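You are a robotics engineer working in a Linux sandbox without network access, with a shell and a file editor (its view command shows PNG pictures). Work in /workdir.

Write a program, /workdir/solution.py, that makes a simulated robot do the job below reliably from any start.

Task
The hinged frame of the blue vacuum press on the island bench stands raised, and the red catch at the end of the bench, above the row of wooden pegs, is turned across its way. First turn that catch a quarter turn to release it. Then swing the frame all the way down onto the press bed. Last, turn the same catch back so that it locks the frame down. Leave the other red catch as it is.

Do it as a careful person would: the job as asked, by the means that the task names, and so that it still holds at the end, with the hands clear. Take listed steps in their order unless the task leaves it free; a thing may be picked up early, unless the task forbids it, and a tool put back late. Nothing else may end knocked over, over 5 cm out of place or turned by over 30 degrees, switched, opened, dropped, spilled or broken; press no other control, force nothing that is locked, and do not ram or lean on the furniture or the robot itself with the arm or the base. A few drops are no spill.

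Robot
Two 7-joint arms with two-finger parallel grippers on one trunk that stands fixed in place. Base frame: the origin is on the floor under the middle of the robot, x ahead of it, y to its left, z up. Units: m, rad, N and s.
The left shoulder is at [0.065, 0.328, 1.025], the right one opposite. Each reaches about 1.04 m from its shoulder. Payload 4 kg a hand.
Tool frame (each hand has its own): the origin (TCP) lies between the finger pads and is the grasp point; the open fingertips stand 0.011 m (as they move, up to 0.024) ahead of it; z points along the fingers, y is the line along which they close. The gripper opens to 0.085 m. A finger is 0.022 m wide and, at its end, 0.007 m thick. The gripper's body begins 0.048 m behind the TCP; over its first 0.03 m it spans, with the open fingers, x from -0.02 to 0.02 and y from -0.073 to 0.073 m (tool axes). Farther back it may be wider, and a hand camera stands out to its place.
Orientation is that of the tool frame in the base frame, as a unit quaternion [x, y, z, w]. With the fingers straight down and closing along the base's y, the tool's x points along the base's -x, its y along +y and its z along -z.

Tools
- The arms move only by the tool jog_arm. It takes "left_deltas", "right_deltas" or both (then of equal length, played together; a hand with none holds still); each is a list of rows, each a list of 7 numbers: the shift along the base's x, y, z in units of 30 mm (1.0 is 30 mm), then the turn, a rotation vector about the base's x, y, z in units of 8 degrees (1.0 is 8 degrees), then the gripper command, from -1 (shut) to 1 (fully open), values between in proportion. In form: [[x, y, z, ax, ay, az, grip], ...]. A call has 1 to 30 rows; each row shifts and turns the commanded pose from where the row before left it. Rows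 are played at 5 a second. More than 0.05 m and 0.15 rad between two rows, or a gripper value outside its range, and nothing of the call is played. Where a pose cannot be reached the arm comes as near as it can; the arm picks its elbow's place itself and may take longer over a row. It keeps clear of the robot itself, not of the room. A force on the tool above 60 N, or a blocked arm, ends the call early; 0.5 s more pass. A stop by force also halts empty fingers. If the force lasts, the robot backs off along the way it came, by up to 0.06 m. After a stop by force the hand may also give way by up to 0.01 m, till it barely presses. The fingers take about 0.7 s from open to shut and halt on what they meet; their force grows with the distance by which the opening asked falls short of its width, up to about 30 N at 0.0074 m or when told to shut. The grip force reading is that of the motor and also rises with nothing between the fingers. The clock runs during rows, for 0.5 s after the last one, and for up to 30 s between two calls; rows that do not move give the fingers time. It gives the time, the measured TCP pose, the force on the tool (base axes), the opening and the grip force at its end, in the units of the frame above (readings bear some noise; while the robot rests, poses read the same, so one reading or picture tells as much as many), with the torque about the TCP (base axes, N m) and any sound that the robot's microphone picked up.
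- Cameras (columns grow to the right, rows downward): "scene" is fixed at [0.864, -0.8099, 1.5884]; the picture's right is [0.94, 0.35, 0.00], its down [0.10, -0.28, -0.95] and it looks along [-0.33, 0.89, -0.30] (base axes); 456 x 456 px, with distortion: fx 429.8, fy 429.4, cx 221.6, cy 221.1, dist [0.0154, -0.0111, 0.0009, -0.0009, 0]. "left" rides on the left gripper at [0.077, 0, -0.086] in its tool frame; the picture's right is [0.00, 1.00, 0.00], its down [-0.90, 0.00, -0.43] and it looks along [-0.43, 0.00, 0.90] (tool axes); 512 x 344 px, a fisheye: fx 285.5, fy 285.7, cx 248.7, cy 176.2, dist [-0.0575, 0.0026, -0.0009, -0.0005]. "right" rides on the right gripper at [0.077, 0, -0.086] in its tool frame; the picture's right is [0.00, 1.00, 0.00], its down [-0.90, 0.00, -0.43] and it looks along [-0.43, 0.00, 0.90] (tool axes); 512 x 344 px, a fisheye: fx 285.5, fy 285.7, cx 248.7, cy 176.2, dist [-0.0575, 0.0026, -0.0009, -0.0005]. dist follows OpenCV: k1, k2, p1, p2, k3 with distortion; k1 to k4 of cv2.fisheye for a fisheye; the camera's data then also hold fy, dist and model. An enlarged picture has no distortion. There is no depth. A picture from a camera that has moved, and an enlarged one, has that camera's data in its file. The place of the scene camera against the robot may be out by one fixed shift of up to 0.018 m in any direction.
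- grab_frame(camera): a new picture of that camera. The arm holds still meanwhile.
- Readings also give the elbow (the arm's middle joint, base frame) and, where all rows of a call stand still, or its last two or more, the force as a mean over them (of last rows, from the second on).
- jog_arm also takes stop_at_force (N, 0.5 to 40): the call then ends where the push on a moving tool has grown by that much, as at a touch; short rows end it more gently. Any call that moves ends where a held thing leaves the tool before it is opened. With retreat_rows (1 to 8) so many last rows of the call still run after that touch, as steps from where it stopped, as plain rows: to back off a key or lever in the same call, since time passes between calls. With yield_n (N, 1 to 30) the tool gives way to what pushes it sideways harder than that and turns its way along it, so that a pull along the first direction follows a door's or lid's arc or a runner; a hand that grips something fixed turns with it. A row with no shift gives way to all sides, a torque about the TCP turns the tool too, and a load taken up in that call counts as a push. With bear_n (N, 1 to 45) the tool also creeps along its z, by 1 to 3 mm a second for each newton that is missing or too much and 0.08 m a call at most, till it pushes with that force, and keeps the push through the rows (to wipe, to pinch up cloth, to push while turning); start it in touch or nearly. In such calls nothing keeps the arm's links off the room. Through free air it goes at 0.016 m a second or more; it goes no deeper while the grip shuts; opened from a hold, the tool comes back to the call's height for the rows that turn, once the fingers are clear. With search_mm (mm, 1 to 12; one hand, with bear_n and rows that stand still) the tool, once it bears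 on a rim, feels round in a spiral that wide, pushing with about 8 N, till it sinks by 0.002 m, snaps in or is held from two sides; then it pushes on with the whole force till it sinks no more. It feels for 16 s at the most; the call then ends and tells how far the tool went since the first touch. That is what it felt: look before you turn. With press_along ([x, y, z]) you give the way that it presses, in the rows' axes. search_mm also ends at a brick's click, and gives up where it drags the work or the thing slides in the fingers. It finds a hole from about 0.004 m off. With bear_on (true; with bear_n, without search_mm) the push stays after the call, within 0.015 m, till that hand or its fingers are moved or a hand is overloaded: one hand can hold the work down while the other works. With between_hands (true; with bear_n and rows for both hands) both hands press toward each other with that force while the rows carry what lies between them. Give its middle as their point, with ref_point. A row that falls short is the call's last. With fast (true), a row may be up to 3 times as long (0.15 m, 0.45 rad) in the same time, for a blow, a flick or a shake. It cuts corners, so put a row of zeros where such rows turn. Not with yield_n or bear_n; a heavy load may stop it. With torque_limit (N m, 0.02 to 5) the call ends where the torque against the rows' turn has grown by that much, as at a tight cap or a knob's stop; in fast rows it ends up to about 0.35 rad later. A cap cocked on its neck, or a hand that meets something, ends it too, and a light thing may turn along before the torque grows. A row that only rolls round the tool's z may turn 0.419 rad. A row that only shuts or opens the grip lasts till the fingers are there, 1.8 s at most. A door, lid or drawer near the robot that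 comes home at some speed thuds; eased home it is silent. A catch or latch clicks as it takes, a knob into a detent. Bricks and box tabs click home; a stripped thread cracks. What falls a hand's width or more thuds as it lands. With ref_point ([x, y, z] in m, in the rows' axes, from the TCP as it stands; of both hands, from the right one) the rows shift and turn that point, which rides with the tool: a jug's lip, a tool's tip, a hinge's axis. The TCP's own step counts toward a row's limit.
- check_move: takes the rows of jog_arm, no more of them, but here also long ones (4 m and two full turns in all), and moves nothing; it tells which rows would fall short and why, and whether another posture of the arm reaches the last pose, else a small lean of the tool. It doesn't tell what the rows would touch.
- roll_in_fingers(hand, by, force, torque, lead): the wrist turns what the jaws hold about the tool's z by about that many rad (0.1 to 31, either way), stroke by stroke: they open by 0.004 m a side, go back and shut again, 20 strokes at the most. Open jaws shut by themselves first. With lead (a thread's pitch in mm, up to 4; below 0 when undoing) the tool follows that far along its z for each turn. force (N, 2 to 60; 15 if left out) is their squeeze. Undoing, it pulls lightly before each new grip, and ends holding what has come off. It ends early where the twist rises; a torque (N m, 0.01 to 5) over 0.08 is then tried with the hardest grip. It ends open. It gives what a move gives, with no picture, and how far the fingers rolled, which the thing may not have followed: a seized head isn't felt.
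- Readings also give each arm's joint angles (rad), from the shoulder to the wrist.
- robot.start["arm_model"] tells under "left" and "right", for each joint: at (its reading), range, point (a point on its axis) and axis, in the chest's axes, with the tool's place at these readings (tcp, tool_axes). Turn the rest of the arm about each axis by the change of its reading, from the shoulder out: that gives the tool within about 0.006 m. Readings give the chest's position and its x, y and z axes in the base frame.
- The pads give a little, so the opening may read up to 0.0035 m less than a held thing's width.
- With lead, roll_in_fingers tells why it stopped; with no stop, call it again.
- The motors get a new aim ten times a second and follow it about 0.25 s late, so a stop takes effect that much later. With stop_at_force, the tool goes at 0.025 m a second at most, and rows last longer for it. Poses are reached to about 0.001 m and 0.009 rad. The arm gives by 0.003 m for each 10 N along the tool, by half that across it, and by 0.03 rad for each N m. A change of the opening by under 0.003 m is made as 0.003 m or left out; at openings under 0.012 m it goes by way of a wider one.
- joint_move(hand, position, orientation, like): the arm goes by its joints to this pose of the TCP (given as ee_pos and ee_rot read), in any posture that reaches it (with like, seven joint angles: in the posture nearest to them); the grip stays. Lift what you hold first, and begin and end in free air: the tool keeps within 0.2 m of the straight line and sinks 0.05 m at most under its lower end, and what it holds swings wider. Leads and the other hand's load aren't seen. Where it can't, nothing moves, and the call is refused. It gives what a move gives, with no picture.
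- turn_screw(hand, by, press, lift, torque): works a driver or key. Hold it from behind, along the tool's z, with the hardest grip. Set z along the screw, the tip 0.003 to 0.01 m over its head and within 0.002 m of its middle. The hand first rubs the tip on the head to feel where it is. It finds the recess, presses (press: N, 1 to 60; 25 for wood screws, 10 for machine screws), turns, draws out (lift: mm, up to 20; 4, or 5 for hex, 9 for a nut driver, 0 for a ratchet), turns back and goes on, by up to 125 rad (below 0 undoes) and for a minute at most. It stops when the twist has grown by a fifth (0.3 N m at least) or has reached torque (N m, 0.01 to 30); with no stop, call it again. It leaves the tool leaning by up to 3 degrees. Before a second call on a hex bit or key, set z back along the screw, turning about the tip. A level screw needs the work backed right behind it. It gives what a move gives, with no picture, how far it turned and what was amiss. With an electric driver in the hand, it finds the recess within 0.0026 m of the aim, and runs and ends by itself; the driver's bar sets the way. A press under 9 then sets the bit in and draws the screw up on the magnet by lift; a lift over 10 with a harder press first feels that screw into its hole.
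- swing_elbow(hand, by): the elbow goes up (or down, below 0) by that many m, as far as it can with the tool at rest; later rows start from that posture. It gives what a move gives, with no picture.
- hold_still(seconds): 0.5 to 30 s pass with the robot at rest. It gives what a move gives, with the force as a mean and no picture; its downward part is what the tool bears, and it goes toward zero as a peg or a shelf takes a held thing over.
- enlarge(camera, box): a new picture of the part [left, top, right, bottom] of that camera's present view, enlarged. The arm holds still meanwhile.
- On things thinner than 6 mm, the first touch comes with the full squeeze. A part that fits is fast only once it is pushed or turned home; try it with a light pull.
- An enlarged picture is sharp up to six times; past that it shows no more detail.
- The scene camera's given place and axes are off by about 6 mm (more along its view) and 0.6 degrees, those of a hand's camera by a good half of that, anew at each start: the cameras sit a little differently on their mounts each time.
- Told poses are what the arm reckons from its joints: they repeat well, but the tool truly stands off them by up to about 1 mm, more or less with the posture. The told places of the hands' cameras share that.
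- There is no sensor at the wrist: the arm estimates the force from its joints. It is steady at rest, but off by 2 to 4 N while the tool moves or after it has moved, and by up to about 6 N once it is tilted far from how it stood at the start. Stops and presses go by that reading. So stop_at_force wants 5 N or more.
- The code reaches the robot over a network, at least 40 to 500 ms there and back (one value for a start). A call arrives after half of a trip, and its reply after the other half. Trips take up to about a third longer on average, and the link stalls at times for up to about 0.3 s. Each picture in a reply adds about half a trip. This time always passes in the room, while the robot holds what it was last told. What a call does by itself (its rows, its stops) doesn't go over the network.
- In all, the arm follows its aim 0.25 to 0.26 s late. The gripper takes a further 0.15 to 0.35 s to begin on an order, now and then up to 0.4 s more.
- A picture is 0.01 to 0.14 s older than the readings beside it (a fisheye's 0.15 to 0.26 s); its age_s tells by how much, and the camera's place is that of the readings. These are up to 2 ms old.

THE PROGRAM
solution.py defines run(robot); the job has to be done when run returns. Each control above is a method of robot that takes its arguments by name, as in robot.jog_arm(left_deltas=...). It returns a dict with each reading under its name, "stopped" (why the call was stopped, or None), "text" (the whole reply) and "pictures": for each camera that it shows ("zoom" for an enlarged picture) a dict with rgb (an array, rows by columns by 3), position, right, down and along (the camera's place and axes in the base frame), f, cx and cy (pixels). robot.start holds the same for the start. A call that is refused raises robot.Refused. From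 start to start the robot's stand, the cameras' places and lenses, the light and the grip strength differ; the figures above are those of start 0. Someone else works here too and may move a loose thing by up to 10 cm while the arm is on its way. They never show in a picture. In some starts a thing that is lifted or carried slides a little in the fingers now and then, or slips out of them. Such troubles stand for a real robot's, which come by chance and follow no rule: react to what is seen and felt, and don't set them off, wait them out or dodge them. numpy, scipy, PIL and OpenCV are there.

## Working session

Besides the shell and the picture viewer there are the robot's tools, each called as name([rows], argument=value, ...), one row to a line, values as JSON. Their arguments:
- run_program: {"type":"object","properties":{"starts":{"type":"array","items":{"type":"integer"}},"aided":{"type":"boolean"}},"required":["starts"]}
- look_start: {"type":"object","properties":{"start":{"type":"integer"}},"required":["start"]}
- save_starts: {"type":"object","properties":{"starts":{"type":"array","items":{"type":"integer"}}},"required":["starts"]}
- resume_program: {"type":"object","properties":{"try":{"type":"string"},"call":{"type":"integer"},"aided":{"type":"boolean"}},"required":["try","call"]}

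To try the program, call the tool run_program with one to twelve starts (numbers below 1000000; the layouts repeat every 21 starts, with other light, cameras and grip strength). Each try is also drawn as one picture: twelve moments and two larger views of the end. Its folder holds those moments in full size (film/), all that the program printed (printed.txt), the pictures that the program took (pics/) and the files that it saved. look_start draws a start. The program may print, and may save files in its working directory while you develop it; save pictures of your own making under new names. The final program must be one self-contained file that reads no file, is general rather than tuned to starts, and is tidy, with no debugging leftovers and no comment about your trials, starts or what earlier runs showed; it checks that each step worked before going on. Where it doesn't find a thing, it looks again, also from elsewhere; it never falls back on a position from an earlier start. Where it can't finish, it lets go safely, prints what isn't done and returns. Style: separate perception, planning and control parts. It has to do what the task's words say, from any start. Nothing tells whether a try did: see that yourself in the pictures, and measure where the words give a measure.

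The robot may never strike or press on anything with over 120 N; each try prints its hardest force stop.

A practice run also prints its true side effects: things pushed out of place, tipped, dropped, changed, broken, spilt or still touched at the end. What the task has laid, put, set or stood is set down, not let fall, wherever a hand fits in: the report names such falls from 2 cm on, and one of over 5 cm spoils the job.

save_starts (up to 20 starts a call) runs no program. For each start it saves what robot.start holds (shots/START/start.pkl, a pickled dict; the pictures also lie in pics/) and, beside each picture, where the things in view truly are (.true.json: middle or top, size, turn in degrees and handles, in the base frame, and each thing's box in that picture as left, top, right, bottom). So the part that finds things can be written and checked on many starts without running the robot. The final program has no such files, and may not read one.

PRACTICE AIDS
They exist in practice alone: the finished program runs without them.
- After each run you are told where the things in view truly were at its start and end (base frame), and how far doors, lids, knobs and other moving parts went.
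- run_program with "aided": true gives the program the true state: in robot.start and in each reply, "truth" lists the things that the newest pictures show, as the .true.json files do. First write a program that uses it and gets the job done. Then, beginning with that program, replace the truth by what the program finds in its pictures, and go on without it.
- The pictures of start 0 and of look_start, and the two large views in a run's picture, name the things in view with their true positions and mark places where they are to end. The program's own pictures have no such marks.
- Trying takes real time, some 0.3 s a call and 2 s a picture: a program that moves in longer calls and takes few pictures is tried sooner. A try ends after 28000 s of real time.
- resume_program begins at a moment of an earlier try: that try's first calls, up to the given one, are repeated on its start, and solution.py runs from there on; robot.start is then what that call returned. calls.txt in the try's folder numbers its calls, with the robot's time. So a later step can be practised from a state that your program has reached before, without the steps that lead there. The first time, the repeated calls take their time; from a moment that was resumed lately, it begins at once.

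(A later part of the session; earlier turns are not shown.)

```bash
cd /workdir; cp /workdir/dev/final.py /workdir/solution.py; python -c "import solution; print(solution.run)"; wc -l solution.py; cat solution.py | sed -n 1,420p
```

```text
<function run at 0x7f734e1ed260>
703 solution.py
"""Release the catch of a vacuum press, swing its frame down and lock it with that catch.

A box model of the press is fitted to the pictures of all three cameras. From the angles
seen, the planner picks the next step; the arms carry it out under force limits, and the
press is looked at again before anything else is done.
"""
import itertools
from collections import Counter, namedtuple
from contextlib import contextmanager
from dataclasses import dataclass

import cv2
import numpy as np
from scipy.ndimage import map_coordinates
from scipy.spatial.transform import Rotation
from scipy.special import expit

UP = np.array([0.0, 0.0, 1.0])
DEG = np.pi / 180


def unit(vectors):
    vectors = np.asarray(vectors, float)
    return vectors / np.linalg.norm(vectors, axis=-1, keepdims=True)


def turn(vector):
    return Rotation.from_rotvec(vector).as_matrix()


# --------------------------------------------------------------------------------------
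# Model of the press
#
# The body's origin is the middle of the hinge; x points to the front, z up. A state
# vector holds that origin, one angle for each part (the body's is its heading) and how
# far each camera sits off its stated mount. A box is a material and two opposite corners.
# --------------------------------------------------------------------------------------

ORIGIN = slice(0, 3)
BODY, FRAME, LEFT_CATCH, RIGHT_CATCH = 3, 4, 5, 6
MOUNT = {"left": slice(7, 13), "right": slice(13, 19), "scene": slice(19, 25)}
SIDE = {LEFT_CATCH: -1, RIGHT_CATCH: 1}
LOCKED, RELEASED = 0.0, 90 * DEG

OTHER, BED, BLUE, METAL, SHEET, RED = range(6)
HANDLE_BAR = np.array([0.438, 0.0, 0.055])
CATCH_AXIS = np.array([0.3926, 0.278, 0.0])
CATCH_HEIGHT = 0.043
CATCH_BOXES = [(RED, (-0.0114, -0.0089, 0.0288), (0.0423, 0.0089, 0.0342)),
               (RED, (-0.0213, -0.0046, 0.0342), (0.0213, 0.0046, 0.0566))]
BOXES = {
    BODY: [(BLUE, (0.0, -0.258, -0.11), (0.441, 0.258, -0.008)),
           (BED, (0.022, -0.24, -0.0074), (0.4226, 0.24, -0.0064))],
    FRAME: [(METAL, (0.0, -0.26, 0.0), (0.436, -0.226, 0.0256)),
            (METAL, (0.0, 0.226, 0.0), (0.436, 0.26, 0.0256)),
            (METAL, (0.0, -0.226, 0.0), (0.036, 0.226, 0.0256)),
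            (METAL, (0.408, -0.226, 0.0), (0.436, 0.226, 0.0256)),
            (SHEET, (0.036, -0.226, 0.0196), (0.408, 0.226, 0.0231))],
    LEFT_CATCH: CATCH_BOXES,
    RIGHT_CATCH: CATCH_BOXES,
}


def part_pose(state, part):
    """Origin and axes of a part in the base frame."""
    origin, axes = state[ORIGIN], turn(UP * state[BODY])
    if part == FRAME:
        return origin, axes @ turn([0, -state[FRAME], 0])
    if part in SIDE:
        side = SIDE[part]
        return origin + axes @ (CATCH_AXIS * [1, side, 1]), axes @ turn(UP * side * (state[part] - RELEASED))
    return origin, axes


def with_angle(state, part, angle):
    state = state.copy()
    state[part] = angle
    return state


def cast(state, eye, rays):
    """Material and distance at which each ray from the eye meets the model."""
    material, depth = np.full(len(rays), OTHER), np.full(len(rays), np.inf)
    for part, boxes in BOXES.items():
        origin, axes = part_pose(state, part)
        start, slope = (eye - origin) @ axes, 1 / (axes.T @ rays.T + 1e-12)
        for kind, low, high in boxes:
            a, b = (low - start)[:, None] * slope, (high - start)[:, None] * slope
            enter, leave = np.minimum(a, b).max(0), np.maximum(a, b).min(0)
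            hit = (0 < enter) & (enter < leave) & (enter < depth)
            material[hit], depth[hit] = kind, enter[hit]
    return material, depth


def edge_points(boxes):
    """Points spread along the edges of the boxes, and each edge's direction."""
    points, directions = [], []
    for kind, low, high in boxes:
        size = np.subtract(high, low)
        for axis, corner in itertools.product(range(3), itertools.product((0.0, 1.0), repeat=2)):
            count = round(size[axis] / (0.006 if kind == RED else 0.012))
            points += [low + size * np.insert(corner, axis, (i + 0.5) / count) for i in range(count)]
            directions += [np.eye(3)[axis]] * count
    return np.array(points), np.array(directions)


EDGES = {part: edge_points(boxes) for part, boxes in BOXES.items()}

# --------------------------------------------------------------------------------------
# Perception
# --------------------------------------------------------------------------------------

# Colour borders that are measured: inner material, outer material, and the mix of
# log red, green and blue that is higher on the inner side in any light.
BORDERS = ((BLUE, BED, (-1, 0, 1)), (SHEET, METAL, (1, 0, -1)), (RED, OTHER, (1, -2, 1)))
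ANGLES = {FRAME: np.arange(0, 90, 2) * DEG,
          LEFT_CATCH: np.arange(-15, 110, 5) * DEG,
          RIGHT_CATCH: np.arange(-15, 110, 5) * DEG}
HAND_MOUNT_SPREAD = [0.0025, 0.0025, 0.005] + [0.3 * DEG] * 3
SCENE_MOUNT_SPREAD = [0.006, 0.006, 0.014] + [0.5 * DEG] * 3
FIRST_SPREAD = np.array([0.02] * 3 + [5 * DEG] * 4 + HAND_MOUNT_SPREAD * 2 + SCENE_MOUNT_SPREAD)
DRIFT_SPREAD = np.array([0.0007] * 3 + [0.1 * DEG] * 4 + [0.0] * 18)
EDGE_NOISE = 1.5

# A fitted state, and for each part how many border points it meets of those sought.
Fit = namedtuple("Fit", "state covariance met sought")


def likeness(log_rgb):
    """For each material, a picture of how much each pixel looks like it (0 to 1)."""
    red, green, blue = log_rgb.transpose(2, 0, 1)
    warmth = red - blue
    is_red = expit((red - 2 * green + blue - 0.25) / 0.05) * expit((red - green - 0.35) / 0.05)
    grey = expit((0.33 - warmth) / 0.04) * expit((warmth + 0.2) / 0.04) * (1 - is_red)
    return np.stack([1 - is_red,
                     grey * expit((green - np.log(85)) / 0.1),
                     expit((-0.16 - warmth) / 0.04),
                     grey * expit((green - np.log(40)) / 0.1),
                     expit((warmth - 0.31) / 0.04) * (1 - is_red),
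                     is_red])


def sample(image, pixels):
    return map_coordinates(image, [pixels[..., 1], pixels[..., 0]], order=1, mode="nearest")


class View:
    """One picture with its camera's geometry."""

    def __init__(self, camera, picture):
        self.mount = MOUNT[camera]
        self.position = np.array(picture["position"], float)
        axes = np.transpose([picture[name] for name in ("right", "down", "along")])
        self.axes = Rotation.from_matrix(axes).as_matrix()
        self.focal = np.array([picture["f"], picture.get("fy", picture["f"])])
        self.centre = np.array([picture["cx"], picture["cy"]])
        self.fisheye = picture.get("model") == "fisheye"
        self.dist = np.array(picture.get("dist", np.zeros(5)), float)
        self.rgb = cv2.GaussianBlur(np.asarray(picture["rgb"], np.float32), (0, 0), 0.7)
        self.size = np.array(self.rgb.shape[1::-1])
        self.log_rgb = np.log(self.rgb + 4)
        self.like = likeness(self.log_rgb)
        usual = self.like.mean((1, 2), keepdims=True).clip(0.02, 0.7)
        self.evidence = np.log((0.1 + 0.8 * self.like) / (usual * self.like + (1 - usual) * (1 - self.like)))
        self.evidence[OTHER] = 0

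    def pose(self, state):
        offset = state[self.mount]
        return self.position + self.axes @ offset[:3], self.axes @ turn(offset[3:])

    def project(self, state, points):
        eye, axes = self.pose(state)
        local = (points - eye) @ axes
        flat = local[:, :2] / np.maximum(local[:, 2:], 1e-4)
        radius = np.linalg.norm(flat, axis=1, keepdims=True) + 1e-12
        if self.fisheye:
            angle = np.arctan(radius)
            flat = flat / radius * angle * np.polyval([*self.dist[::-1], 1], angle ** 2)
        else:
            k1, k2, p1, p2, k3 = self.dist
            bent = flat * (np.polyval([k3, k2, k1, 1], radius ** 2) + 2 * flat @ [[p2], [p1]]) + radius ** 2 * [p2, p1]
            flat = np.where(radius < 1, bent, flat)
        return flat * self.focal + self.centre

    def rays(self, state, pixels):
        undistort = cv2.fisheye.undistortPoints if self.fisheye else cv2.undistortPoints
        flat = undistort(((pixels - self.centre) / self.focal)[:, None], np.eye(3), self.dist)[:, 0]
        return unit(np.c_[flat, np.ones(len(flat))]) @ self.pose(state)[1].T

    def shows(self, pixels, margin):
        return ((pixels >= margin) & (pixels < self.size - margin)).all(-1)

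    def grid(self, state, part):
        """Pixels at which to compare the model: close round a catch, else the whole picture."""
        low, high = np.zeros(2), self.size - 1
        if part in SIDE:
            corners = part_pose(state, part)[0] + list(itertools.product((-0.05, 0.05), (-0.05, 0.05), (0.02, 0.065)))
            pixels = self.project(state, corners)
            low, high = pixels.min(0).clip(low, high), pixels.max(0).clip(low, high)
        steps = np.linspace(low, high, 50).round().astype(int)
        return np.array(list(itertools.product(np.unique(steps[:, 0]), np.unique(steps[:, 1]))))

    def red_spots(self):
        _, _, stats, centres = cv2.connectedComponentsWithStats((self.like[RED] > 0.5).astype(np.uint8))
        areas = stats[1:, cv2.CC_STAT_AREA]
        return [centres[1 + i] for i in np.argsort(-areas)[:10] if areas[i] >= 15]


def best_match(states, views, part):
    """The state whose colours agree best with the views."""
    scores = np.zeros(len(states))
    for view in views:
        pixels = view.grid(states[0], part)
        eye, rays = view.pose(states[0])[0], view.rays(states[0], pixels)
        scores += [view.evidence[cast(state, eye, rays)[0], pixels[:, 1], pixels[:, 0]].sum() for state in states]
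    return states[scores.argmax()]


def scan_angles(state, views, parts):
    """The state with each of these parts at the angle that looks most like the views."""
    for part in parts:
        state = best_match([with_angle(state, part, angle) for angle in ANGLES[part]], views, part)
    return state


def red_things(state, views):
    """Points near the robot at which two views both show something red."""
    sights = [[(view.pose(state)[0], view.rays(state, spot[None])[0]) for spot in view.red_spots()] for view in views]
    points = []
    for first, second in itertools.combinations(sights, 2):
        for (eye_a, ray_a), (eye_b, ray_b) in itertools.product(first, second):
            ranges = np.linalg.lstsq(np.c_[ray_a, -ray_b], eye_b - eye_a, rcond=None)[0]
            a, b = eye_a + ranges[0] * ray_a, eye_b + ranges[1] * ray_b
            point = (a + b) / 2
            if (ranges.min() > 0.1 and np.linalg.norm(a - b) < 0.03 and np.linalg.norm(point - UP) < 1.3
                    and all(np.linalg.norm(point - known) > 0.015 for known in points)):
                points.append(point)
    return points


def search(views):
    """A rough state from nothing: each red thing is tried as either catch, at every heading."""
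    blank = np.zeros(len(FIRST_SPREAD))
    states = []
    for point, catch, heading in itertools.product(red_things(blank, views), SIDE, np.arange(-180, 180, 4) * DEG):
        state = with_angle(blank, BODY, heading)
        state[ORIGIN] = point - part_pose(state, catch)[0] - CATCH_HEIGHT * UP
        states += [with_angle(state, FRAME, angle * DEG) for angle in (0, 30, 60)]
    return best_match(states, views, BODY) if states else None


def visible_edges(state, view, part):
    """A part's edge points that the view should show: in the part's axes, as pixels, and their normals."""
    origin, axes = part_pose(state, part)
    local, directions = EDGES[part]
    eye, points = view.pose(state)[0], origin + local @ axes.T
    pixels = view.project(state, points)
    tangents = view.project(state, points + 0.0005 * directions @ axes.T) - pixels
    unhidden = cast(state, eye, unit(points - eye))[1] > np.linalg.norm(points - eye, axis=1) - 0.001
    visible = view.shows(pixels, margin=6) & unhidden
    return local[visible], pixels[visible], unit(tangents[visible] + 1e-12) @ [[0, 1], [-1, 0]]


def sharpest_steps(view, pixels, outward, reach, inner, contrast):
    """Along each outward normal, the pixel where the inner material ends, and whether there is one."""
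    outward = outward[:, None]
    line = pixels[:, None] + outward * np.arange(-reach, reach + 0.1, 0.25)[:, None]
    inside, outside, shade = line - 2.5 * outward, line + 2.5 * outward, view.log_rgb @ contrast
    plausible = (sample(view.like[inner], inside) > 0.3) & (sample(shade, inside) - sample(shade, outside) > 0.15)
    change = [sample(plane, line + outward) - sample(plane, line - outward) for plane in view.rgb.transpose(2, 0, 1)]
    strength = np.pad(plausible * np.linalg.norm(change, axis=0), ((0, 0), (1, 1)))
    rows, best = np.arange(len(line)), strength[:, 1:-1].argmax(1)
    return line[rows, best], np.minimum(strength[rows, best], strength[rows, best + 2]) > 8


def find_borders(state, view, part, reach):
    """Look for a part's colour borders within `reach` pixels of where the model has them.

    Gives the model points, the borders' normals and the pixels found, and the number sought.
    """
    local, pixels, normals = visible_edges(state, view, part)
    if not len(local):
        return (local, normals, pixels), 0
    eye = view.pose(state)[0]
    beside = np.transpose([cast(state, eye, view.rays(state, pixels + normals * step))[0]
                           for step in (-3, -0.3, 0.3, 3)])
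    if part in SIDE:
        beside[beside != RED] = OTHER
    found, sought = [], 0
    for inner, outer, contrast in BORDERS:
        pattern = np.array([inner, inner, outer, outer])
        forward, backward = (beside == pattern).all(1), (beside == pattern[::-1]).all(1)
        border = forward | backward
        outward = np.where(forward[:, None], normals, -normals)[border]
        steps, clear = sharpest_steps(view, pixels[border], outward, reach, inner, contrast)
        found.append((local[border][clear], outward[clear], steps[clear]))
        sought += border.sum()
    return [np.concatenate(column) for column in zip(*found)], sought


def border_errors(state, view, part, borders):
    """Pixels by which the model misses the borders found."""
    local, normals, pixels = borders
    origin, axes = part_pose(state, part)
    return ((view.project(state, origin + local @ axes.T) - pixels) * normals).sum(1)


def refine(prior, covariance, views):
    """Fit the model to the borders in the views (an iterated, robust Kalman update)."""
    state, firmness = prior, np.linalg.inv(covariance)
    for reach in (12, 8, 5, 3, 3):
        sights = [(view, part, *find_borders(state, view, part, reach)) for view in views for part in BOXES]

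        def errors(at):
            return np.concatenate([border_errors(at, view, part, borders) for view, part, borders, _ in sights])

        error = errors(state)
        slope = np.transpose([(errors(state + nudge) - error) / 1e-5 for nudge in 1e-5 * np.eye(len(state))])
        for _ in range(3):
            weighted = slope.T / (EDGE_NOISE ** 2 * (1 + (3 * error / reach) ** 2))
            information = firmness + weighted @ slope
            state = state - np.linalg.solve(information, weighted @ error + firmness @ (state - prior))
            error = errors(state)
    fit = Fit(state, np.linalg.inv(information), Counter(), Counter())
    for view, part, borders, sought in sights:
        fit.met[part] += (abs(border_errors(state, view, part, borders)) < 2).sum()
        fit.sought[part] += sought
    return fit


class PressTracker:
    """What is known of the press, from all the pictures that fitted so far."""

    def __init__(self):
        self.state = self.covariance = None

    def locate(self, views):
        """Find the whole press anew. Tells whether it was found."""
        guess = search(views)
        if guess is None:
            return False
        covariance = np.diag(FIRST_SPREAD ** 2)
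        guess = refine(scan_angles(guess, views, ANGLES), covariance, views).state
        return self._fit(guess, covariance, views, ANGLES)

    def follow(self, views, parts):
        """Measure the angles of these parts anew and sharpen the rest. Tells whether they were seen."""
        covariance = self.covariance + np.diag(DRIFT_SPREAD ** 2)
        covariance[parts, parts] += FIRST_SPREAD[parts] ** 2
        return self._fit(self.state, covariance, views, parts)

    def _fit(self, guess, covariance, views, parts):
        fits = [refine(state, covariance, views) for state in (guess, scan_angles(guess, views, parts))]
        fits = [fit for fit in fits if all(fit.met[part] >= max(10, 0.4 * fit.sought[part]) for part in parts)]
        if fits:
            self.state, self.covariance, _, _ = max(fits, key=lambda fit: sum(fit.met.values()))
        return bool(fits)


# --------------------------------------------------------------------------------------
# Planning
#
# A pose is the tool's position and the matrix of its axes.
# --------------------------------------------------------------------------------------

HAND_ON = {-1: "left", 1: "right"}
CATCH_TOLERANCE = 5 * DEG
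DOWN_TOLERANCE = 2 * DEG
HANDOVER = 32 * DEG                     # the handle takes over from the side rail here
OVER_THE_CATCH = (8 * DEG, 50 * DEG)    # between these angles the frame leaves no room for a hand

# Places to look from: ahead, sideways and up, then the tool's angles inward and downward.
LOOKOUTS = ((0.36, 0.30, 1.30, 35 * DEG, 22 * DEG),
            (0.32, 0.30, 1.40, 20 * DEG, 25 * DEG),
            (0.30, 0.38, 1.35, 45 * DEG, 10 * DEG),
            (0.30, 0.28, 1.35, 0 * DEG, 30 * DEG))
ELBOW_UP = [0.2, -0.6, 0.3, 1.9, -0.4, 1.0, 0.7]


class Trouble(Exception):
    """Something did not go as planned."""


def tool_axes(pointing, camera_side):
    z = unit(pointing)
    y = unit(np.cross(z, camera_side))
    return np.c_[np.cross(y, z), y, z]


def lookout_pose(hand, lookout):
    ahead, sideways, up, inward, downward = lookout
    sign = 1 if hand == "left" else -1
    pointing = turn(-sign * inward * UP) @ [np.cos(downward), 0, -np.sin(downward)]
    return np.array([ahead, sign * sideways, up]), tool_axes(pointing, UP)


@dataclass
class Grip:
    """How a hand takes hold of a part, in that part's own axes."""

    name: str
    hand: str
    part: int
    point: np.ndarray
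    axes: np.ndarray
    opening: float
    thickness: float
    stand_off: float

    def pose(self, state, angle):
        origin, axes = part_pose(with_angle(state, self.part, angle), self.part)
        return origin + axes @ self.point, axes @ self.axes

    def clear_pose(self, state, angle):
        position, axes = self.pose(state, angle)
        return position - self.stand_off * axes[:, 2], axes

    def swing(self, state, start, end, step):
        """The poses by which the held part goes from one angle to another."""
        return [self.pose(state, angle) for angle in np.linspace(start, end, 2 + int(abs(end - start) / step))]
```

```bash
cd /workdir; sed -n 421,1100p solution.py
```

```text
def catch_grips(catch):
    """From above, by the wing."""
    return [Grip("catch", HAND_ON[SIDE[catch]], catch, 0.062 * UP, tool_axes(-UP, (way, 0, 0)),
                 opening=0.05, thickness=0.010, stand_off=0.06) for way in (1, -1)]


def rail_grips(side):
    """From the side, by a rail: the handle of a raised frame is too far away."""
    axes = tool_axes((-0.1, -side, 0), (-1, 0, 0))
    return [Grip("rail", HAND_ON[side], FRAME, np.array([radius, side * 0.256, 0.011]), axes,
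                 opening=0.085, thickness=0.029, stand_off=0.07) for radius in (0.33, 0.28, 0.38)]


def handle_grips(side):
    """From the front, by the handle's bar: a little from above, or level for more reach."""
    pointings = [-np.array([np.cos(lean), 0, np.sin(lean)]) for lean in (10 * DEG, 0.0)]
    return [Grip("handle", HAND_ON[side], FRAME, HANDLE_BAR - 0.008 * pointing, tool_axes(pointing, (0, side, 0)),
                 opening=0.028, thickness=0.009, stand_off=0.08) for pointing in pointings]


def route(grip, state, goal, viewpoints=()):
    """The whole way of one step, coarsely, for checking that it is in reach."""
    start = state[grip.part]
    way_in = [grip.clear_pose(state, angle) for angle in (*viewpoints, start)]
    way_out = [grip.clear_pose(state, goal), lookout_pose(grip.hand, LOOKOUTS[0])]
    return way_in + grip.swing(state, start, goal, 8 * DEG) + way_out


def catch_across(state):
    """The catch that is turned across the frame's way."""
    catch = min(SIDE, key=lambda part: state[part])
    if state[catch] > (LOCKED + RELEASED) / 2:
        raise Trouble("neither catch is turned across the frame's way")
    return catch


def is_down(state):
    return abs(state[FRAME]) < DOWN_TOLERANCE


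def is_at(state, catch, angle):
    return abs(state[catch] - angle) < CATCH_TOLERANCE


def next_step(state, catch, seated):
    """What to do next, or None when the job is done. `seated`: the frame was felt to meet the bed."""
    if is_down(state) and is_at(state, catch, LOCKED):
        return None
    if is_down(state) and seated:
        return "lock"
    if is_at(state, catch, RELEASED):
        return "lower" if state[FRAME] > HANDOVER + 5 * DEG else "seat"
    if OVER_THE_CATCH[0] < state[FRAME] < OVER_THE_CATCH[1]:
        raise Trouble("the catch is not released and the frame hangs over it")
    return "release"


def steps_left(state, catch):
    steps = ["releasing the catch", "swinging the frame down", "locking the frame"]
    if catch is None:
        return steps
    return steps[2 if is_down(state) else 1 if is_at(state, catch, RELEASED) else 0:]


# --------------------------------------------------------------------------------------
# Control
# --------------------------------------------------------------------------------------

CAMERAS = ("left", "right", "scene")
ROW_SHIFT, ROW_TURN = 0.025, 0.1
ROWS_PER_CALL = 30
FULL_OPENING = 0.085
TOUCH_FORCE, SEAT_FORCE, SWING_FORCE, CATCH_TORQUE = 10, 15, 25, 1.0
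MOST_STEPS = 12


class Arm:
    """One arm and its gripper."""

    def __init__(self, robot, hand):
        self.robot, self.hand = robot, hand
        self.reading = robot.start
        self.jaws = 1.0
        self.lookout = None
        self.at_work = False

    def pose(self):
        return (np.array(self.reading[f"{self.hand}_ee_pos"]),
                Rotation.from_quat(self.reading[f"{self.hand}_ee_rot"]).as_matrix())

    def opening(self):
        return self.reading[f"{self.hand}_opening"]

    def reaches(self, path):
        rows = self._rows([self.pose(), *path], np.inf, np.inf)
        return "fall short" not in self.robot.check_move(**{f"{self.hand}_deltas": rows})["text"]

    def set_jaws(self, opening):
        self.jaws = 2 * opening / FULL_OPENING - 1
        self._jog([[0.0] * 6 + [self.jaws]] * 2)

    def follow(self, path, **limits):
        """Play a path that begins where the hand is. Tells whether a force or a limit ended it."""
        self.at_work, self.lookout = True, None
        rows = self._rows(path, ROW_SHIFT, ROW_TURN)
        for first in range(0, len(rows), ROWS_PER_CALL):
            self._jog(rows[first:first + ROWS_PER_CALL], **limits)
            if self.reading["stopped"]:
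                return True
            if "out of reach" in self.reading["text"]:
                raise Trouble(f"the {self.hand} arm fell short")
        return False

    def move_to(self, pose, **limits):
        if self.follow([self.pose(), pose], **limits):
            raise Trouble(f"the {self.hand} hand met something on its way")

    def back_off(self, distance):
        position, axes = self.pose()
        self.move_to((position - distance * axes[:, 2], axes))

    def park(self, lookout):
        """Go to a lookout: straight away from the press, then by the joints into a known posture."""
        if lookout == self.lookout:
            return
        position, axes = lookout_pose(self.hand, lookout)
        if self.at_work:
            self.move_to((position, axes))
        self.reading = self.robot.joint_move(hand=self.hand, position=position.tolist(), like=ELBOW_UP,
                                             orientation=Rotation.from_matrix(axes).as_quat().tolist())
        if self.reading["stopped"]:
            raise Trouble(f"the {self.hand} arm was stopped on its way to a lookout")
        self.at_work, self.lookout = False, lookout

    def _rows(self, path, most_shift, most_turn):
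        rows = []
        for (position, axes), (next_position, next_axes) in zip(path, path[1:]):
            shift, twist = next_position - position, Rotation.from_matrix(next_axes @ axes.T).as_rotvec()
            count = 1 + int(max(np.linalg.norm(shift) / most_shift, np.linalg.norm(twist) / most_turn))
            rows += [np.r_[shift / count / 0.03, twist / count / (8 * DEG), self.jaws].tolist()] * count
        return rows

    def _jog(self, rows, **limits):
        self.reading = self.robot.jog_arm(**{f"{self.hand}_deltas": rows}, **limits)


class Job:
    """The steps of the job, each followed by a fresh look at the press."""

    def __init__(self, robot):
        self.robot = robot
        self.arms = {hand: Arm(robot, hand) for hand in HAND_ON.values()}
        self.press = PressTracker()
        self.catch = None
        self.seated = False

    @property
    def state(self):
        return self.press.state

    def do(self):
        self.survey()
        self.catch = catch_across(self.state)
        steps = {"release": self.release, "lower": self.lower, "seat": self.seat, "lock": self.lock}
        for taken in itertools.count():
            step = next_step(self.state, self.catch, self.seated)
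            if step is None:
                return
            if taken == MOST_STEPS:
                raise Trouble("too many steps failed")
            try:
                steps[step]()
            except Trouble as trouble:
                print(f"Step '{step}' failed: {trouble}.")
            self.survey()

    def release(self):
        """Turn the catch out of the frame's way."""
        self.turn_catch(RELEASED)

    def lower(self):
        """Bring the frame by its rail down to where the other hand reaches the handle."""
        grip, arm = self.choose(rail_grips(SIDE[self.catch]), HANDOVER)
        self.inspect(grip, [self.state[FRAME]], CAMERAS)
        with self.holding(grip):
            if arm.follow(grip.swing(self.state, self.state[FRAME], HANDOVER, 1.1 * DEG), stop_at_force=SWING_FORCE):
                raise Trouble("the frame resisted")

    def seat(self):
        """Bring the frame down by its handle, the last bit slowly, until it bears on the bed."""
        grip, arm = self.choose(handle_grips(-SIDE[self.catch]), 0.0)
        self.inspect(grip, [self.state[FRAME]], CAMERAS)
        start, slow = self.state[FRAME], min(self.state[FRAME], 3 * DEG)
        with self.holding(grip):
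            if arm.follow(grip.swing(self.state, start, slow, 1.1 * DEG), stop_at_force=SWING_FORCE):
                raise Trouble("the frame resisted")
            bears = arm.follow(grip.swing(self.state, slow, -3 * DEG, 0.21 * DEG), stop_at_force=SEAT_FORCE)
            height = arm.pose()[0][2] - grip.pose(self.state, 0.0)[0][2]
            self.seated = bears and abs(height) < 0.007
            if not self.seated:
                raise Trouble("the frame was not felt to meet the bed")

    def lock(self):
        """Turn the catch over the frame. Should that fail, the frame is seated anew first."""
        self.seated = False
        self.turn_catch(LOCKED)

    def turn_catch(self, goal):
        """Look at the catch from two sides, turn it lightly onto its stop and see that it is there."""
        grip, arm = self.choose(catch_grips(self.catch), goal, viewpoints=[goal])
        self.inspect(grip, [goal, self.state[self.catch]], [grip.hand])
        start = self.state[self.catch]
        end = goal + np.copysign(0.5 * DEG, goal - start)
        with self.holding(grip):
            arm.follow(grip.swing(self.state, start, end, 3.3 * DEG), torque_limit=CATCH_TORQUE)
        seen = self.press.follow(self.take_views([grip.hand]), [self.catch])
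        if seen and not is_at(self.state, self.catch, goal):
            raise Trouble("the catch did not turn all the way")

    def choose(self, grips, goal, viewpoints=()):
        """The first grip whose whole way is in reach, and its arm with the jaws made ready."""
        for grip in grips:
            arm = self.arms[grip.hand]
            arm.park(LOOKOUTS[0])
            if arm.reaches(route(grip, self.state, goal, viewpoints)):
                arm.set_jaws(grip.opening)
                return grip, arm
        raise Trouble(f"the {grips[0].name} is out of reach")

    @contextmanager
    def holding(self, grip):
        """Take hold of a part; whatever happens then, let go of it and back off."""
        arm, angle = self.arms[grip.hand], self.state[grip.part]
        arm.move_to(grip.clear_pose(self.state, angle))
        try:
            arm.move_to(grip.pose(self.state, angle), stop_at_force=TOUCH_FORCE)
            arm.set_jaws(0.0)
            self.check_hold(grip)
            yield
            self.check_hold(grip)
        finally:
            arm.set_jaws(grip.opening)
            arm.back_off(grip.stand_off)

    def check_hold(self, grip):
        if abs(self.arms[grip.hand].opening() - grip.thickness) > 0.004:
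            raise Trouble(f"the jaws are not on the {grip.name}")

    def inspect(self, grip, viewpoints, cameras):
        """Look at a part with the hand just clear of it, at each of these angles."""
        seen = False
        for angle in viewpoints:
            self.arms[grip.hand].move_to(grip.clear_pose(self.state, angle))
            seen |= self.press.follow(self.take_views(cameras), [grip.part])
        if not seen:
            raise Trouble(f"the {grip.name} is not seen where it was")

    def survey(self):
        """Draw both hands back and measure the press, from other places too if need be."""
        for lookout in LOOKOUTS:
            for arm in self.arms.values():
                arm.park(lookout)
            views = self.take_views(CAMERAS)
            followed = self.catch is not None and self.press.follow(views, [FRAME, self.catch])
            if followed or self.press.locate(views):
                return
        raise Trouble("the press was not found")

    def take_views(self, cameras):
        self.robot.hold_still(seconds=0.5)
        return [View(camera, self.robot.grab_frame(camera=camera)["pictures"][camera]) for camera in cameras]


def run(robot):
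    job = Job(robot)
    try:
        job.do()
    except (Trouble, robot.Refused) as trouble:
        print(f"Stopped: {trouble}. Not done or not confirmed: {', '.join(steps_left(job.state, job.catch))}.")
    else:
        print("Done: the frame is down and locked by its catch.")
```

run_program(starts=[200,201,202,203,204,205,206,207,208,209,210,211], aided=false)

```text
start 200: the program ran to its end; ended at 157 s after 89 calls; force stops 0; side effects: none; picture: runs/016_start200/film.png
truly, at the start (base frame, m): left press catch middle [0.48, 0.015, 1.05], turned to 0.0 degrees (shut 0.0, open 90.0); press frame middle [0.878, 0.03, 1.211], turned to 60.0 degrees (shut 0.0, open 80.0); vacuum pump switch middle [0.541, -0.138, 0.943], turned to -0.0 degrees (shut 0.0, open 50.0); press vent valve middle [0.77, -0.42, 0.95], turned to -0.0 degrees (shut 0.0, open 90.0)
truly, at the end (base frame, m): left press catch middle [0.48, 0.015, 1.05], turned to -0.0 degrees (shut 0.0, open 90.0); press frame middle [0.791, -0.057, 1.023], turned to -0.0 degrees (shut 0.0, open 80.0); vacuum pump switch middle [0.541, -0.138, 0.943], turned to -0.0 degrees (shut 0.0, open 50.0)
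truly, parts that move: left press catch turns from 0 (shut) to 90 (open) degrees: 0 at the start, 0 to 90 on the way, -0 at the end; press frame turns from 0 (shut) to 80 (open) degrees: 60 at the start, -0 to 60 on the way, -0 at the end; vacuum pump switch turns from 0 (shut) to 50 (open) degrees: -0 at the start, -0 to -0 on the way, -0 at the end; press vent valve turns from 0 (shut) to 90 (open) degrees: -0 at the start, -0 to -0 on the way, -0 at the end; cauls drawer slides from 0 (shut) to 238 (open) mm: 0 at the start, 0 to 0 on the way, 0 at the end; right press catch turns from 0 (shut) to 90 (open) degrees: 90 at the start, 90 to 90 on the way, 90 at the end
Done: the frame is down and locked by its catch.

start 201: the program ran to its end; ended at 163 s after 89 calls; force stops 0; side effects: none; picture: runs/016_start201/film.png
truly, at the start (base frame, m): left press catch middle [0.515, -0.02, 1.05], turned to 0.0 degrees (shut 0.0, open 90.0); press frame middle [0.914, -0.006, 1.211], turned to 60.0 degrees (shut 0.0, open 80.0); vacuum pump switch middle [0.576, -0.174, 0.943], turned to -0.0 degrees (shut 0.0, open 50.0)
truly, at the end (base frame, m): left press catch middle [0.515, -0.02, 1.05], turned to 0.0 degrees (shut 0.0, open 90.0); press frame middle [0.827, -0.093, 1.023], turned to -0.0 degrees (shut 0.0, open 80.0); vacuum pump switch middle [0.576, -0.174, 0.943], turned to -0.0 degrees (shut 0.0, open 50.0)
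truly, parts that move: left press catch turns from 0 (shut) to 90 (open) degrees: 0 at the start, 0 to 90 on the way, 0 at the end; press frame turns from 0 (shut) to 80 (open) degrees: 60 at the start, -0 to 60 on the way, -0 at the end; vacuum pump switch turns from 0 (shut) to 50 (open) degrees: -0 at the start, -0 to -0 on the way, -0 at the end; cauls drawer slides from 0 (shut) to 238 (open) mm: 0 at the start, 0 to 0 on the way, 0 at the end; right press catch turns from 0 (shut) to 90 (open) degrees: 90 at the start, 90 to 90 on the way, 90 at the end; press vent valve turns from 0 (shut) to 90 (open) degrees: -0 at the start, -0 to -0 on the way, -0 at the end
Done: the frame is down and locked by its catch.

start 202: the program ran to its end; ended at 163 s after 89 calls; force stops 0; side effects: none; picture: runs/016_start202/film.png
truly, at the start (base frame, m): left press catch middle [0.445, 0.05, 1.05], turned to 0.0 degrees (shut 0.0, open 90.0); press frame middle [0.843, 0.065, 1.211], turned to 60.0 degrees (shut 0.0, open 80.0); vacuum pump switch middle [0.505, -0.103, 0.943], turned to -0.0 degrees (shut 0.0, open 50.0); press vent valve middle [0.735, -0.385, 0.95], turned to -0.0 degrees (shut 0.0, open 90.0)
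truly, at the end (base frame, m): left press catch middle [0.445, 0.05, 1.05], turned to -0.0 degrees (shut 0.0, open 90.0); press frame middle [0.756, -0.022, 1.023], turned to -0.0 degrees (shut 0.0, open 80.0); vacuum pump switch middle [0.505, -0.103, 0.943], turned to -0.0 degrees (shut 0.0, open 50.0)
truly, parts that move: left press catch turns from 0 (shut) to 90 (open) degrees: 0 at the start, 0 to 90 on the way, -0 at the end; press frame turns from 0 (shut) to 80 (open) degrees: 60 at the start, -0 to 60 on the way, -0 at the end; vacuum pump switch turns from 0 (shut) to 50 (open) degrees: -0 at the start, -0 to -0 on the way, -0 at the end; press vent valve turns from 0 (shut) to 90 (open) degrees: -0 at the start, -0 to -0 on the way, -0 at the end; cauls drawer slides from 0 (shut) to 238 (open) mm: 0 at the start, 0 to 0 on the way, 0 at the end; right press catch turns from 0 (shut) to 90 (open) degrees: 90 at the start, 90 to 90 on the way, 90 at the end
Done: the frame is down and locked by its catch.

start 203: the program ran to its end; ended at 197 s after 89 calls; force stops 0; side effects: none; picture: runs/016_start203/film.png
truly, at the start (base frame, m): left press catch middle [0.48, 0.015, 1.05], turned to 0.0 degrees (shut 0.0, open 90.0); press frame middle [0.878, 0.03, 1.211], turned to 60.0 degrees (shut 0.0, open 80.0); vacuum pump switch middle [0.541, -0.138, 0.943], turned to -0.0 degrees (shut 0.0, open 50.0); press vent valve middle [0.77, -0.42, 0.95], turned to -0.0 degrees (shut 0.0, open 90.0)
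truly, at the end (base frame, m): left press catch middle [0.48, 0.015, 1.05], turned to -0.0 degrees (shut 0.0, open 90.0); press frame middle [0.791, -0.057, 1.023], turned to -0.0 degrees (shut 0.0, open 80.0); vacuum pump switch middle [0.541, -0.138, 0.943], turned to -0.0 degrees (shut 0.0, open 50.0)
truly, parts that move: left press catch turns from 0 (shut) to 90 (open) degrees: 0 at the start, 0 to 90 on the way, -0 at the end; press frame turns from 0 (shut) to 80 (open) degrees: 60 at the start, -0 to 60 on the way, -0 at the end; vacuum pump switch turns from 0 (shut) to 50 (open) degrees: -0 at the start, -0 to -0 on the way, -0 at the end; press vent valve turns from 0 (shut) to 90 (open) degrees: -0 at the start, -0 to -0 on the way, -0 at the end; cauls drawer slides from 0 (shut) to 238 (open) mm: 0 at the start, 0 to 0 on the way, 0 at the end; right press catch turns from 0 (shut) to 90 (open) degrees: 90 at the start, 90 to 90 on the way, 90 at the end
Done: the frame is down and locked by its catch.

start 204: the program ran to its end; ended at 185 s after 89 calls; force stops 0; side effects: none; picture: runs/016_start204/film.png
truly, at the start (base frame, m): left press catch middle [0.515, -0.02, 1.05], turned to 0.0 degrees (shut 0.0, open 90.0); press frame middle [0.914, -0.006, 1.211], turned to 60.0 degrees (shut 0.0, open 80.0); vacuum pump switch middle [0.576, -0.174, 0.943], turned to -0.0 degrees (shut 0.0, open 50.0)
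truly, at the end (base frame, m): left press catch middle [0.515, -0.02, 1.05], turned to 0.0 degrees (shut 0.0, open 90.0); press frame middle [0.827, -0.093, 1.023], turned to -0.0 degrees (shut 0.0, open 80.0); vacuum pump switch middle [0.576, -0.174, 0.943], turned to -0.0 degrees (shut 0.0, open 50.0)
truly, parts that move: left press catch turns from 0 (shut) to 90 (open) degrees: 0 at the start, 0 to 90 on the way, 0 at the end; press frame turns from 0 (shut) to 80 (open) degrees: 60 at the start, -0 to 60 on the way, -0 at the end; vacuum pump switch turns from 0 (shut) to 50 (open) degrees: -0 at the start, -0 to -0 on the way, -0 at the end; cauls drawer slides from 0 (shut) to 238 (open) mm: 0 at the start, 0 to 0 on the way, 0 at the end; right press catch turns from 0 (shut) to 90 (open) degrees: 90 at the start, 90 to 90 on the way, 90 at the end; press vent valve turns from 0 (shut) to 90 (open) degrees: -0 at the start, -0 to -0 on the way, -0 at the end
Done: the frame is down and locked by its catch.

start 205: the program ran to its end; ended at 174 s after 89 calls; force stops 0; side effects: none; picture: runs/016_start205/film.png
truly, at the start (base frame, m): left press catch middle [0.445, 0.05, 1.05], turned to 0.0 degrees (shut 0.0, open 90.0); press frame middle [0.843, 0.065, 1.211], turned to 60.0 degrees (shut 0.0, open 80.0); vacuum pump switch middle [0.505, -0.103, 0.943], turned to -0.0 degrees (shut 0.0, open 50.0); press vent valve middle [0.735, -0.385, 0.95], turned to -0.0 degrees (shut 0.0, open 90.0)
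truly, at the end (base frame, m): left press catch middle [0.445, 0.05, 1.05], turned to -0.0 degrees (shut 0.0, open 90.0); press frame middle [0.756, -0.022, 1.023], turned to -0.0 degrees (shut 0.0, open 80.0); vacuum pump switch middle [0.505, -0.103, 0.943], turned to -0.0 degrees (shut 0.0, open 50.0)
truly, parts that move: left press catch turns from 0 (shut) to 90 (open) degrees: 0 at the start, 0 to 90 on the way, -0 at the end; press frame turns from 0 (shut) to 80 (open) degrees: 60 at the start, -0 to 60 on the way, -0 at the end; vacuum pump switch turns from 0 (shut) to 50 (open) degrees: -0 at the start, -0 to -0 on the way, -0 at the end; press vent valve turns from 0 (shut) to 90 (open) degrees: -0 at the start, -0 to -0 on the way, -0 at the end; cauls drawer slides from 0 (shut) to 238 (open) mm: 0 at the start, 0 to 0 on the way, 0 at the end; right press catch turns from 0 (shut) to 90 (open) degrees: 90 at the start, 90 to 90 on the way, 90 at the end
Done: the frame is down and locked by its catch.

start 206: the program ran to its end; ended at 171 s after 89 calls; force stops 0; side effects: none; picture: runs/016_start206/film.png
truly, at the start (base frame, m): left press catch middle [0.48, 0.015, 1.05], turned to 0.0 degrees (shut 0.0, open 90.0); press frame middle [0.878, 0.03, 1.211], turned to 60.0 degrees (shut 0.0, open 80.0); vacuum pump switch middle [0.541, -0.138, 0.943], turned to -0.0 degrees (shut 0.0, open 50.0); press vent valve middle [0.77, -0.42, 0.95], turned to -0.0 degrees (shut 0.0, open 90.0)
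truly, at the end (base frame, m): left press catch middle [0.48, 0.015, 1.05], turned to -0.0 degrees (shut 0.0, open 90.0); press frame middle [0.791, -0.057, 1.023], turned to -0.0 degrees (shut 0.0, open 80.0); vacuum pump switch middle [0.541, -0.138, 0.943], turned to -0.0 degrees (shut 0.0, open 50.0)
truly, parts that move: left press catch turns from 0 (shut) to 90 (open) degrees: 0 at the start, 0 to 90 on the way, -0 at the end; press frame turns from 0 (shut) to 80 (open) degrees: 60 at the start, -0 to 60 on the way, -0 at the end; vacuum pump switch turns from 0 (shut) to 50 (open) degrees: -0 at the start, -0 to -0 on the way, -0 at the end; press vent valve turns from 0 (shut) to 90 (open) degrees: -0 at the start, -0 to -0 on the way, -0 at the end; cauls drawer slides from 0 (shut) to 238 (open) mm: 0 at the start, 0 to 0 on the way, 0 at the end; right press catch turns from 0 (shut) to 90 (open) degrees: 90 at the start, 90 to 90 on the way, 90 at the end
Done: the frame is down and locked by its catch.

start 207: the program ran to its end; ended at 160 s after 89 calls; force stops 0; side effects: none; picture: runs/016_start207/film.png
truly, at the start (base frame, m): left press catch middle [0.445, 0.05, 1.05], turned to 0.0 degrees (shut 0.0, open 90.0); press frame middle [0.843, 0.065, 1.211], turned to 60.0 degrees (shut 0.0, open 80.0); vacuum pump switch middle [0.505, -0.103, 0.943], turned to -0.0 degrees (shut 0.0, open 50.0); press vent valve middle [0.735, -0.385, 0.95], turned to -0.0 degrees (shut 0.0, open 90.0)
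truly, at the end (base frame, m): left press catch middle [0.445, 0.05, 1.05], turned to -0.0 degrees (shut 0.0, open 90.0); press frame middle [0.756, -0.022, 1.023], turned to -0.0 degrees (shut 0.0, open 80.0); vacuum pump switch middle [0.505, -0.103, 0.943], turned to -0.0 degrees (shut 0.0, open 50.0)
truly, parts that move: left press catch turns from 0 (shut) to 90 (open) degrees: 0 at the start, 0 to 90 on the way, -0 at the end; press frame turns from 0 (shut) to 80 (open) degrees: 60 at the start, -0 to 60 on the way, -0 at the end; vacuum pump switch turns from 0 (shut) to 50 (open) degrees: -0 at the start, -0 to -0 on the way, -0 at the end; press vent valve turns from 0 (shut) to 90 (open) degrees: -0 at the start, -0 to -0 on the way, -0 at the end; cauls drawer slides from 0 (shut) to 238 (open) mm: 0 at the start, 0 to 0 on the way, 0 at the end; right press catch turns from 0 (shut) to 90 (open) degrees: 90 at the start, 90 to 90 on the way, 90 at the end
Done: the frame is down and locked by its catch.

start 208: the program ran to its end; ended at 165 s after 89 calls; force stops 0; side effects: none; picture: runs/016_start208/film.png
truly, at the start (base frame, m): left press catch middle [0.48, 0.015, 1.05], turned to 0.0 degrees (shut 0.0, open 90.0); press frame middle [0.878, 0.03, 1.211], turned to 60.0 degrees (shut 0.0, open 80.0); vacuum pump switch middle [0.541, -0.138, 0.943], turned to -0.0 degrees (shut 0.0, open 50.0); press vent valve middle [0.77, -0.42, 0.95], turned to -0.0 degrees (shut 0.0, open 90.0)
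truly, at the end (base frame, m): left press catch middle [0.48, 0.015, 1.05], turned to -0.0 degrees (shut 0.0, open 90.0); press frame middle [0.791, -0.057, 1.023], turned to -0.0 degrees (shut 0.0, open 80.0); vacuum pump switch middle [0.541, -0.138, 0.943], turned to -0.0 degrees (shut 0.0, open 50.0)
truly, parts that move: left press catch turns from 0 (shut) to 90 (open) degrees: 0 at the start, 0 to 90 on the way, -0 at the end; press frame turns from 0 (shut) to 80 (open) degrees: 60 at the start, -0 to 60 on the way, -0 at the end; vacuum pump switch turns from 0 (shut) to 50 (open) degrees: -0 at the start, -0 to -0 on the way, -0 at the end; press vent valve turns from 0 (shut) to 90 (open) degrees: -0 at the start, -0 to -0 on the way, -0 at the end; cauls drawer slides from 0 (shut) to 238 (open) mm: 0 at the start, 0 to 0 on the way, 0 at the end; right press catch turns from 0 (shut) to 90 (open) degrees: 90 at the start, 90 to 90 on the way, 90 at the end
Done: the frame is down and locked by its catch.

start 209: the program ran to its end; ended at 186 s after 89 calls; force stops 0; side effects: none; picture: runs/016_start209/film.png
truly, at the start (base frame, m): left press catch middle [0.48, 0.015, 1.05], turned to 0.0 degrees (shut 0.0, open 90.0); press frame middle [0.878, 0.03, 1.211], turned to 60.0 degrees (shut 0.0, open 80.0); vacuum pump switch middle [0.541, -0.138, 0.943], turned to -0.0 degrees (shut 0.0, open 50.0); press vent valve middle [0.77, -0.42, 0.95], turned to -0.0 degrees (shut 0.0, open 90.0)
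truly, at the end (base frame, m): left press catch middle [0.48, 0.015, 1.05], turned to -0.0 degrees (shut 0.0, open 90.0); press frame middle [0.791, -0.057, 1.023], turned to -0.0 degrees (shut 0.0, open 80.0); vacuum pump switch middle [0.541, -0.138, 0.943], turned to -0.0 degrees (shut 0.0, open 50.0)
truly, parts that move: left press catch turns from 0 (shut) to 90 (open) degrees: 0 at the start, 0 to 90 on the way, -0 at the end; press frame turns from 0 (shut) to 80 (open) degrees: 60 at the start, -0 to 60 on the way, -0 at the end; vacuum pump switch turns from 0 (shut) to 50 (open) degrees: -0 at the start, -0 to -0 on the way, -0 at the end; press vent valve turns from 0 (shut) to 90 (open) degrees: -0 at the start, -0 to -0 on the way, -0 at the end; cauls drawer slides from 0 (shut) to 238 (open) mm: 0 at the start, 0 to 0 on the way, 0 at the end; right press catch turns from 0 (shut) to 90 (open) degrees: 90 at the start, 90 to 90 on the way, 90 at the end
Done: the frame is down and locked by its catch.

start 210: the program ran to its end; ended at 163 s after 89 calls; force stops 0; side effects: none; picture: runs/016_start210/film.png
truly, at the start (base frame, m): left press catch middle [0.515, -0.02, 1.05], turned to 0.0 degrees (shut 0.0, open 90.0); press frame middle [0.914, -0.006, 1.211], turned to 60.0 degrees (shut 0.0, open 80.0); vacuum pump switch middle [0.576, -0.174, 0.943], turned to -0.0 degrees (shut 0.0, open 50.0)
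truly, at the end (base frame, m): left press catch middle [0.515, -0.02, 1.05], turned to -0.0 degrees (shut 0.0, open 90.0); press frame middle [0.827, -0.093, 1.023], turned to -0.0 degrees (shut 0.0, open 80.0); vacuum pump switch middle [0.576, -0.174, 0.943], turned to -0.0 degrees (shut 0.0, open 50.0)
truly, parts that move: left press catch turns from 0 (shut) to 90 (open) degrees: 0 at the start, 0 to 90 on the way, -0 at the end; press frame turns from 0 (shut) to 80 (open) degrees: 60 at the start, -0 to 60 on the way, -0 at the end; vacuum pump switch turns from 0 (shut) to 50 (open) degrees: -0 at the start, -0 to -0 on the way, -0 at the end; cauls drawer slides from 0 (shut) to 238 (open) mm: 0 at the start, 0 to 0 on the way, 0 at the end; right press catch turns from 0 (shut) to 90 (open) degrees: 90 at the start, 90 to 90 on the way, 90 at the end; press vent valve turns from 0 (shut) to 90 (open) degrees: -0 at the start, -0 to -0 on the way, -0 at the end
Done: the frame is down and locked by its catch.

start 211: the program ran to its end; ended at 159 s after 89 calls; force stops 0; side effects: none; picture: runs/016_start211/film.png
truly, at the start (base frame, m): left press catch middle [0.445, 0.05, 1.05], turned to 0.0 degrees (shut 0.0, open 90.0); press frame middle [0.843, 0.065, 1.211], turned to 60.0 degrees (shut 0.0, open 80.0); vacuum pump switch middle [0.505, -0.103, 0.943], turned to -0.0 degrees (shut 0.0, open 50.0); press vent valve middle [0.735, -0.385, 0.95], turned to -0.0 degrees (shut 0.0, open 90.0)
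truly, at the end (base frame, m): left press catch middle [0.445, 0.05, 1.05], turned to -0.0 degrees (shut 0.0, open 90.0); press frame middle [0.756, -0.022, 1.023], turned to -0.0 degrees (shut 0.0, open 80.0); vacuum pump switch middle [0.505, -0.103, 0.943], turned to -0.0 degrees (shut 0.0, open 50.0)
truly, parts that move: left press catch turns from 0 (shut) to 90 (open) degrees: 0 at the start, 0 to 90 on the way, -0 at the end; press frame turns from 0 (shut) to 80 (open) degrees: 60 at the start, -0 to 60 on the way, -0 at the end; vacuum pump switch turns from 0 (shut) to 50 (open) degrees: -0 at the start, -0 to -0 on the way, -0 at the end; press vent valve turns from 0 (shut) to 90 (open) degrees: -0 at the start, -0 to -0 on the way, -0 at the end; cauls drawer slides from 0 (shut) to 238 (open) mm: 0 at the start, 0 to 0 on the way, 0 at the end; right press catch turns from 0 (shut) to 90 (open) degrees: 90 at the start, 90 to 90 on the way, 90 at the end
Done: the frame is down and locked by its catch.
```

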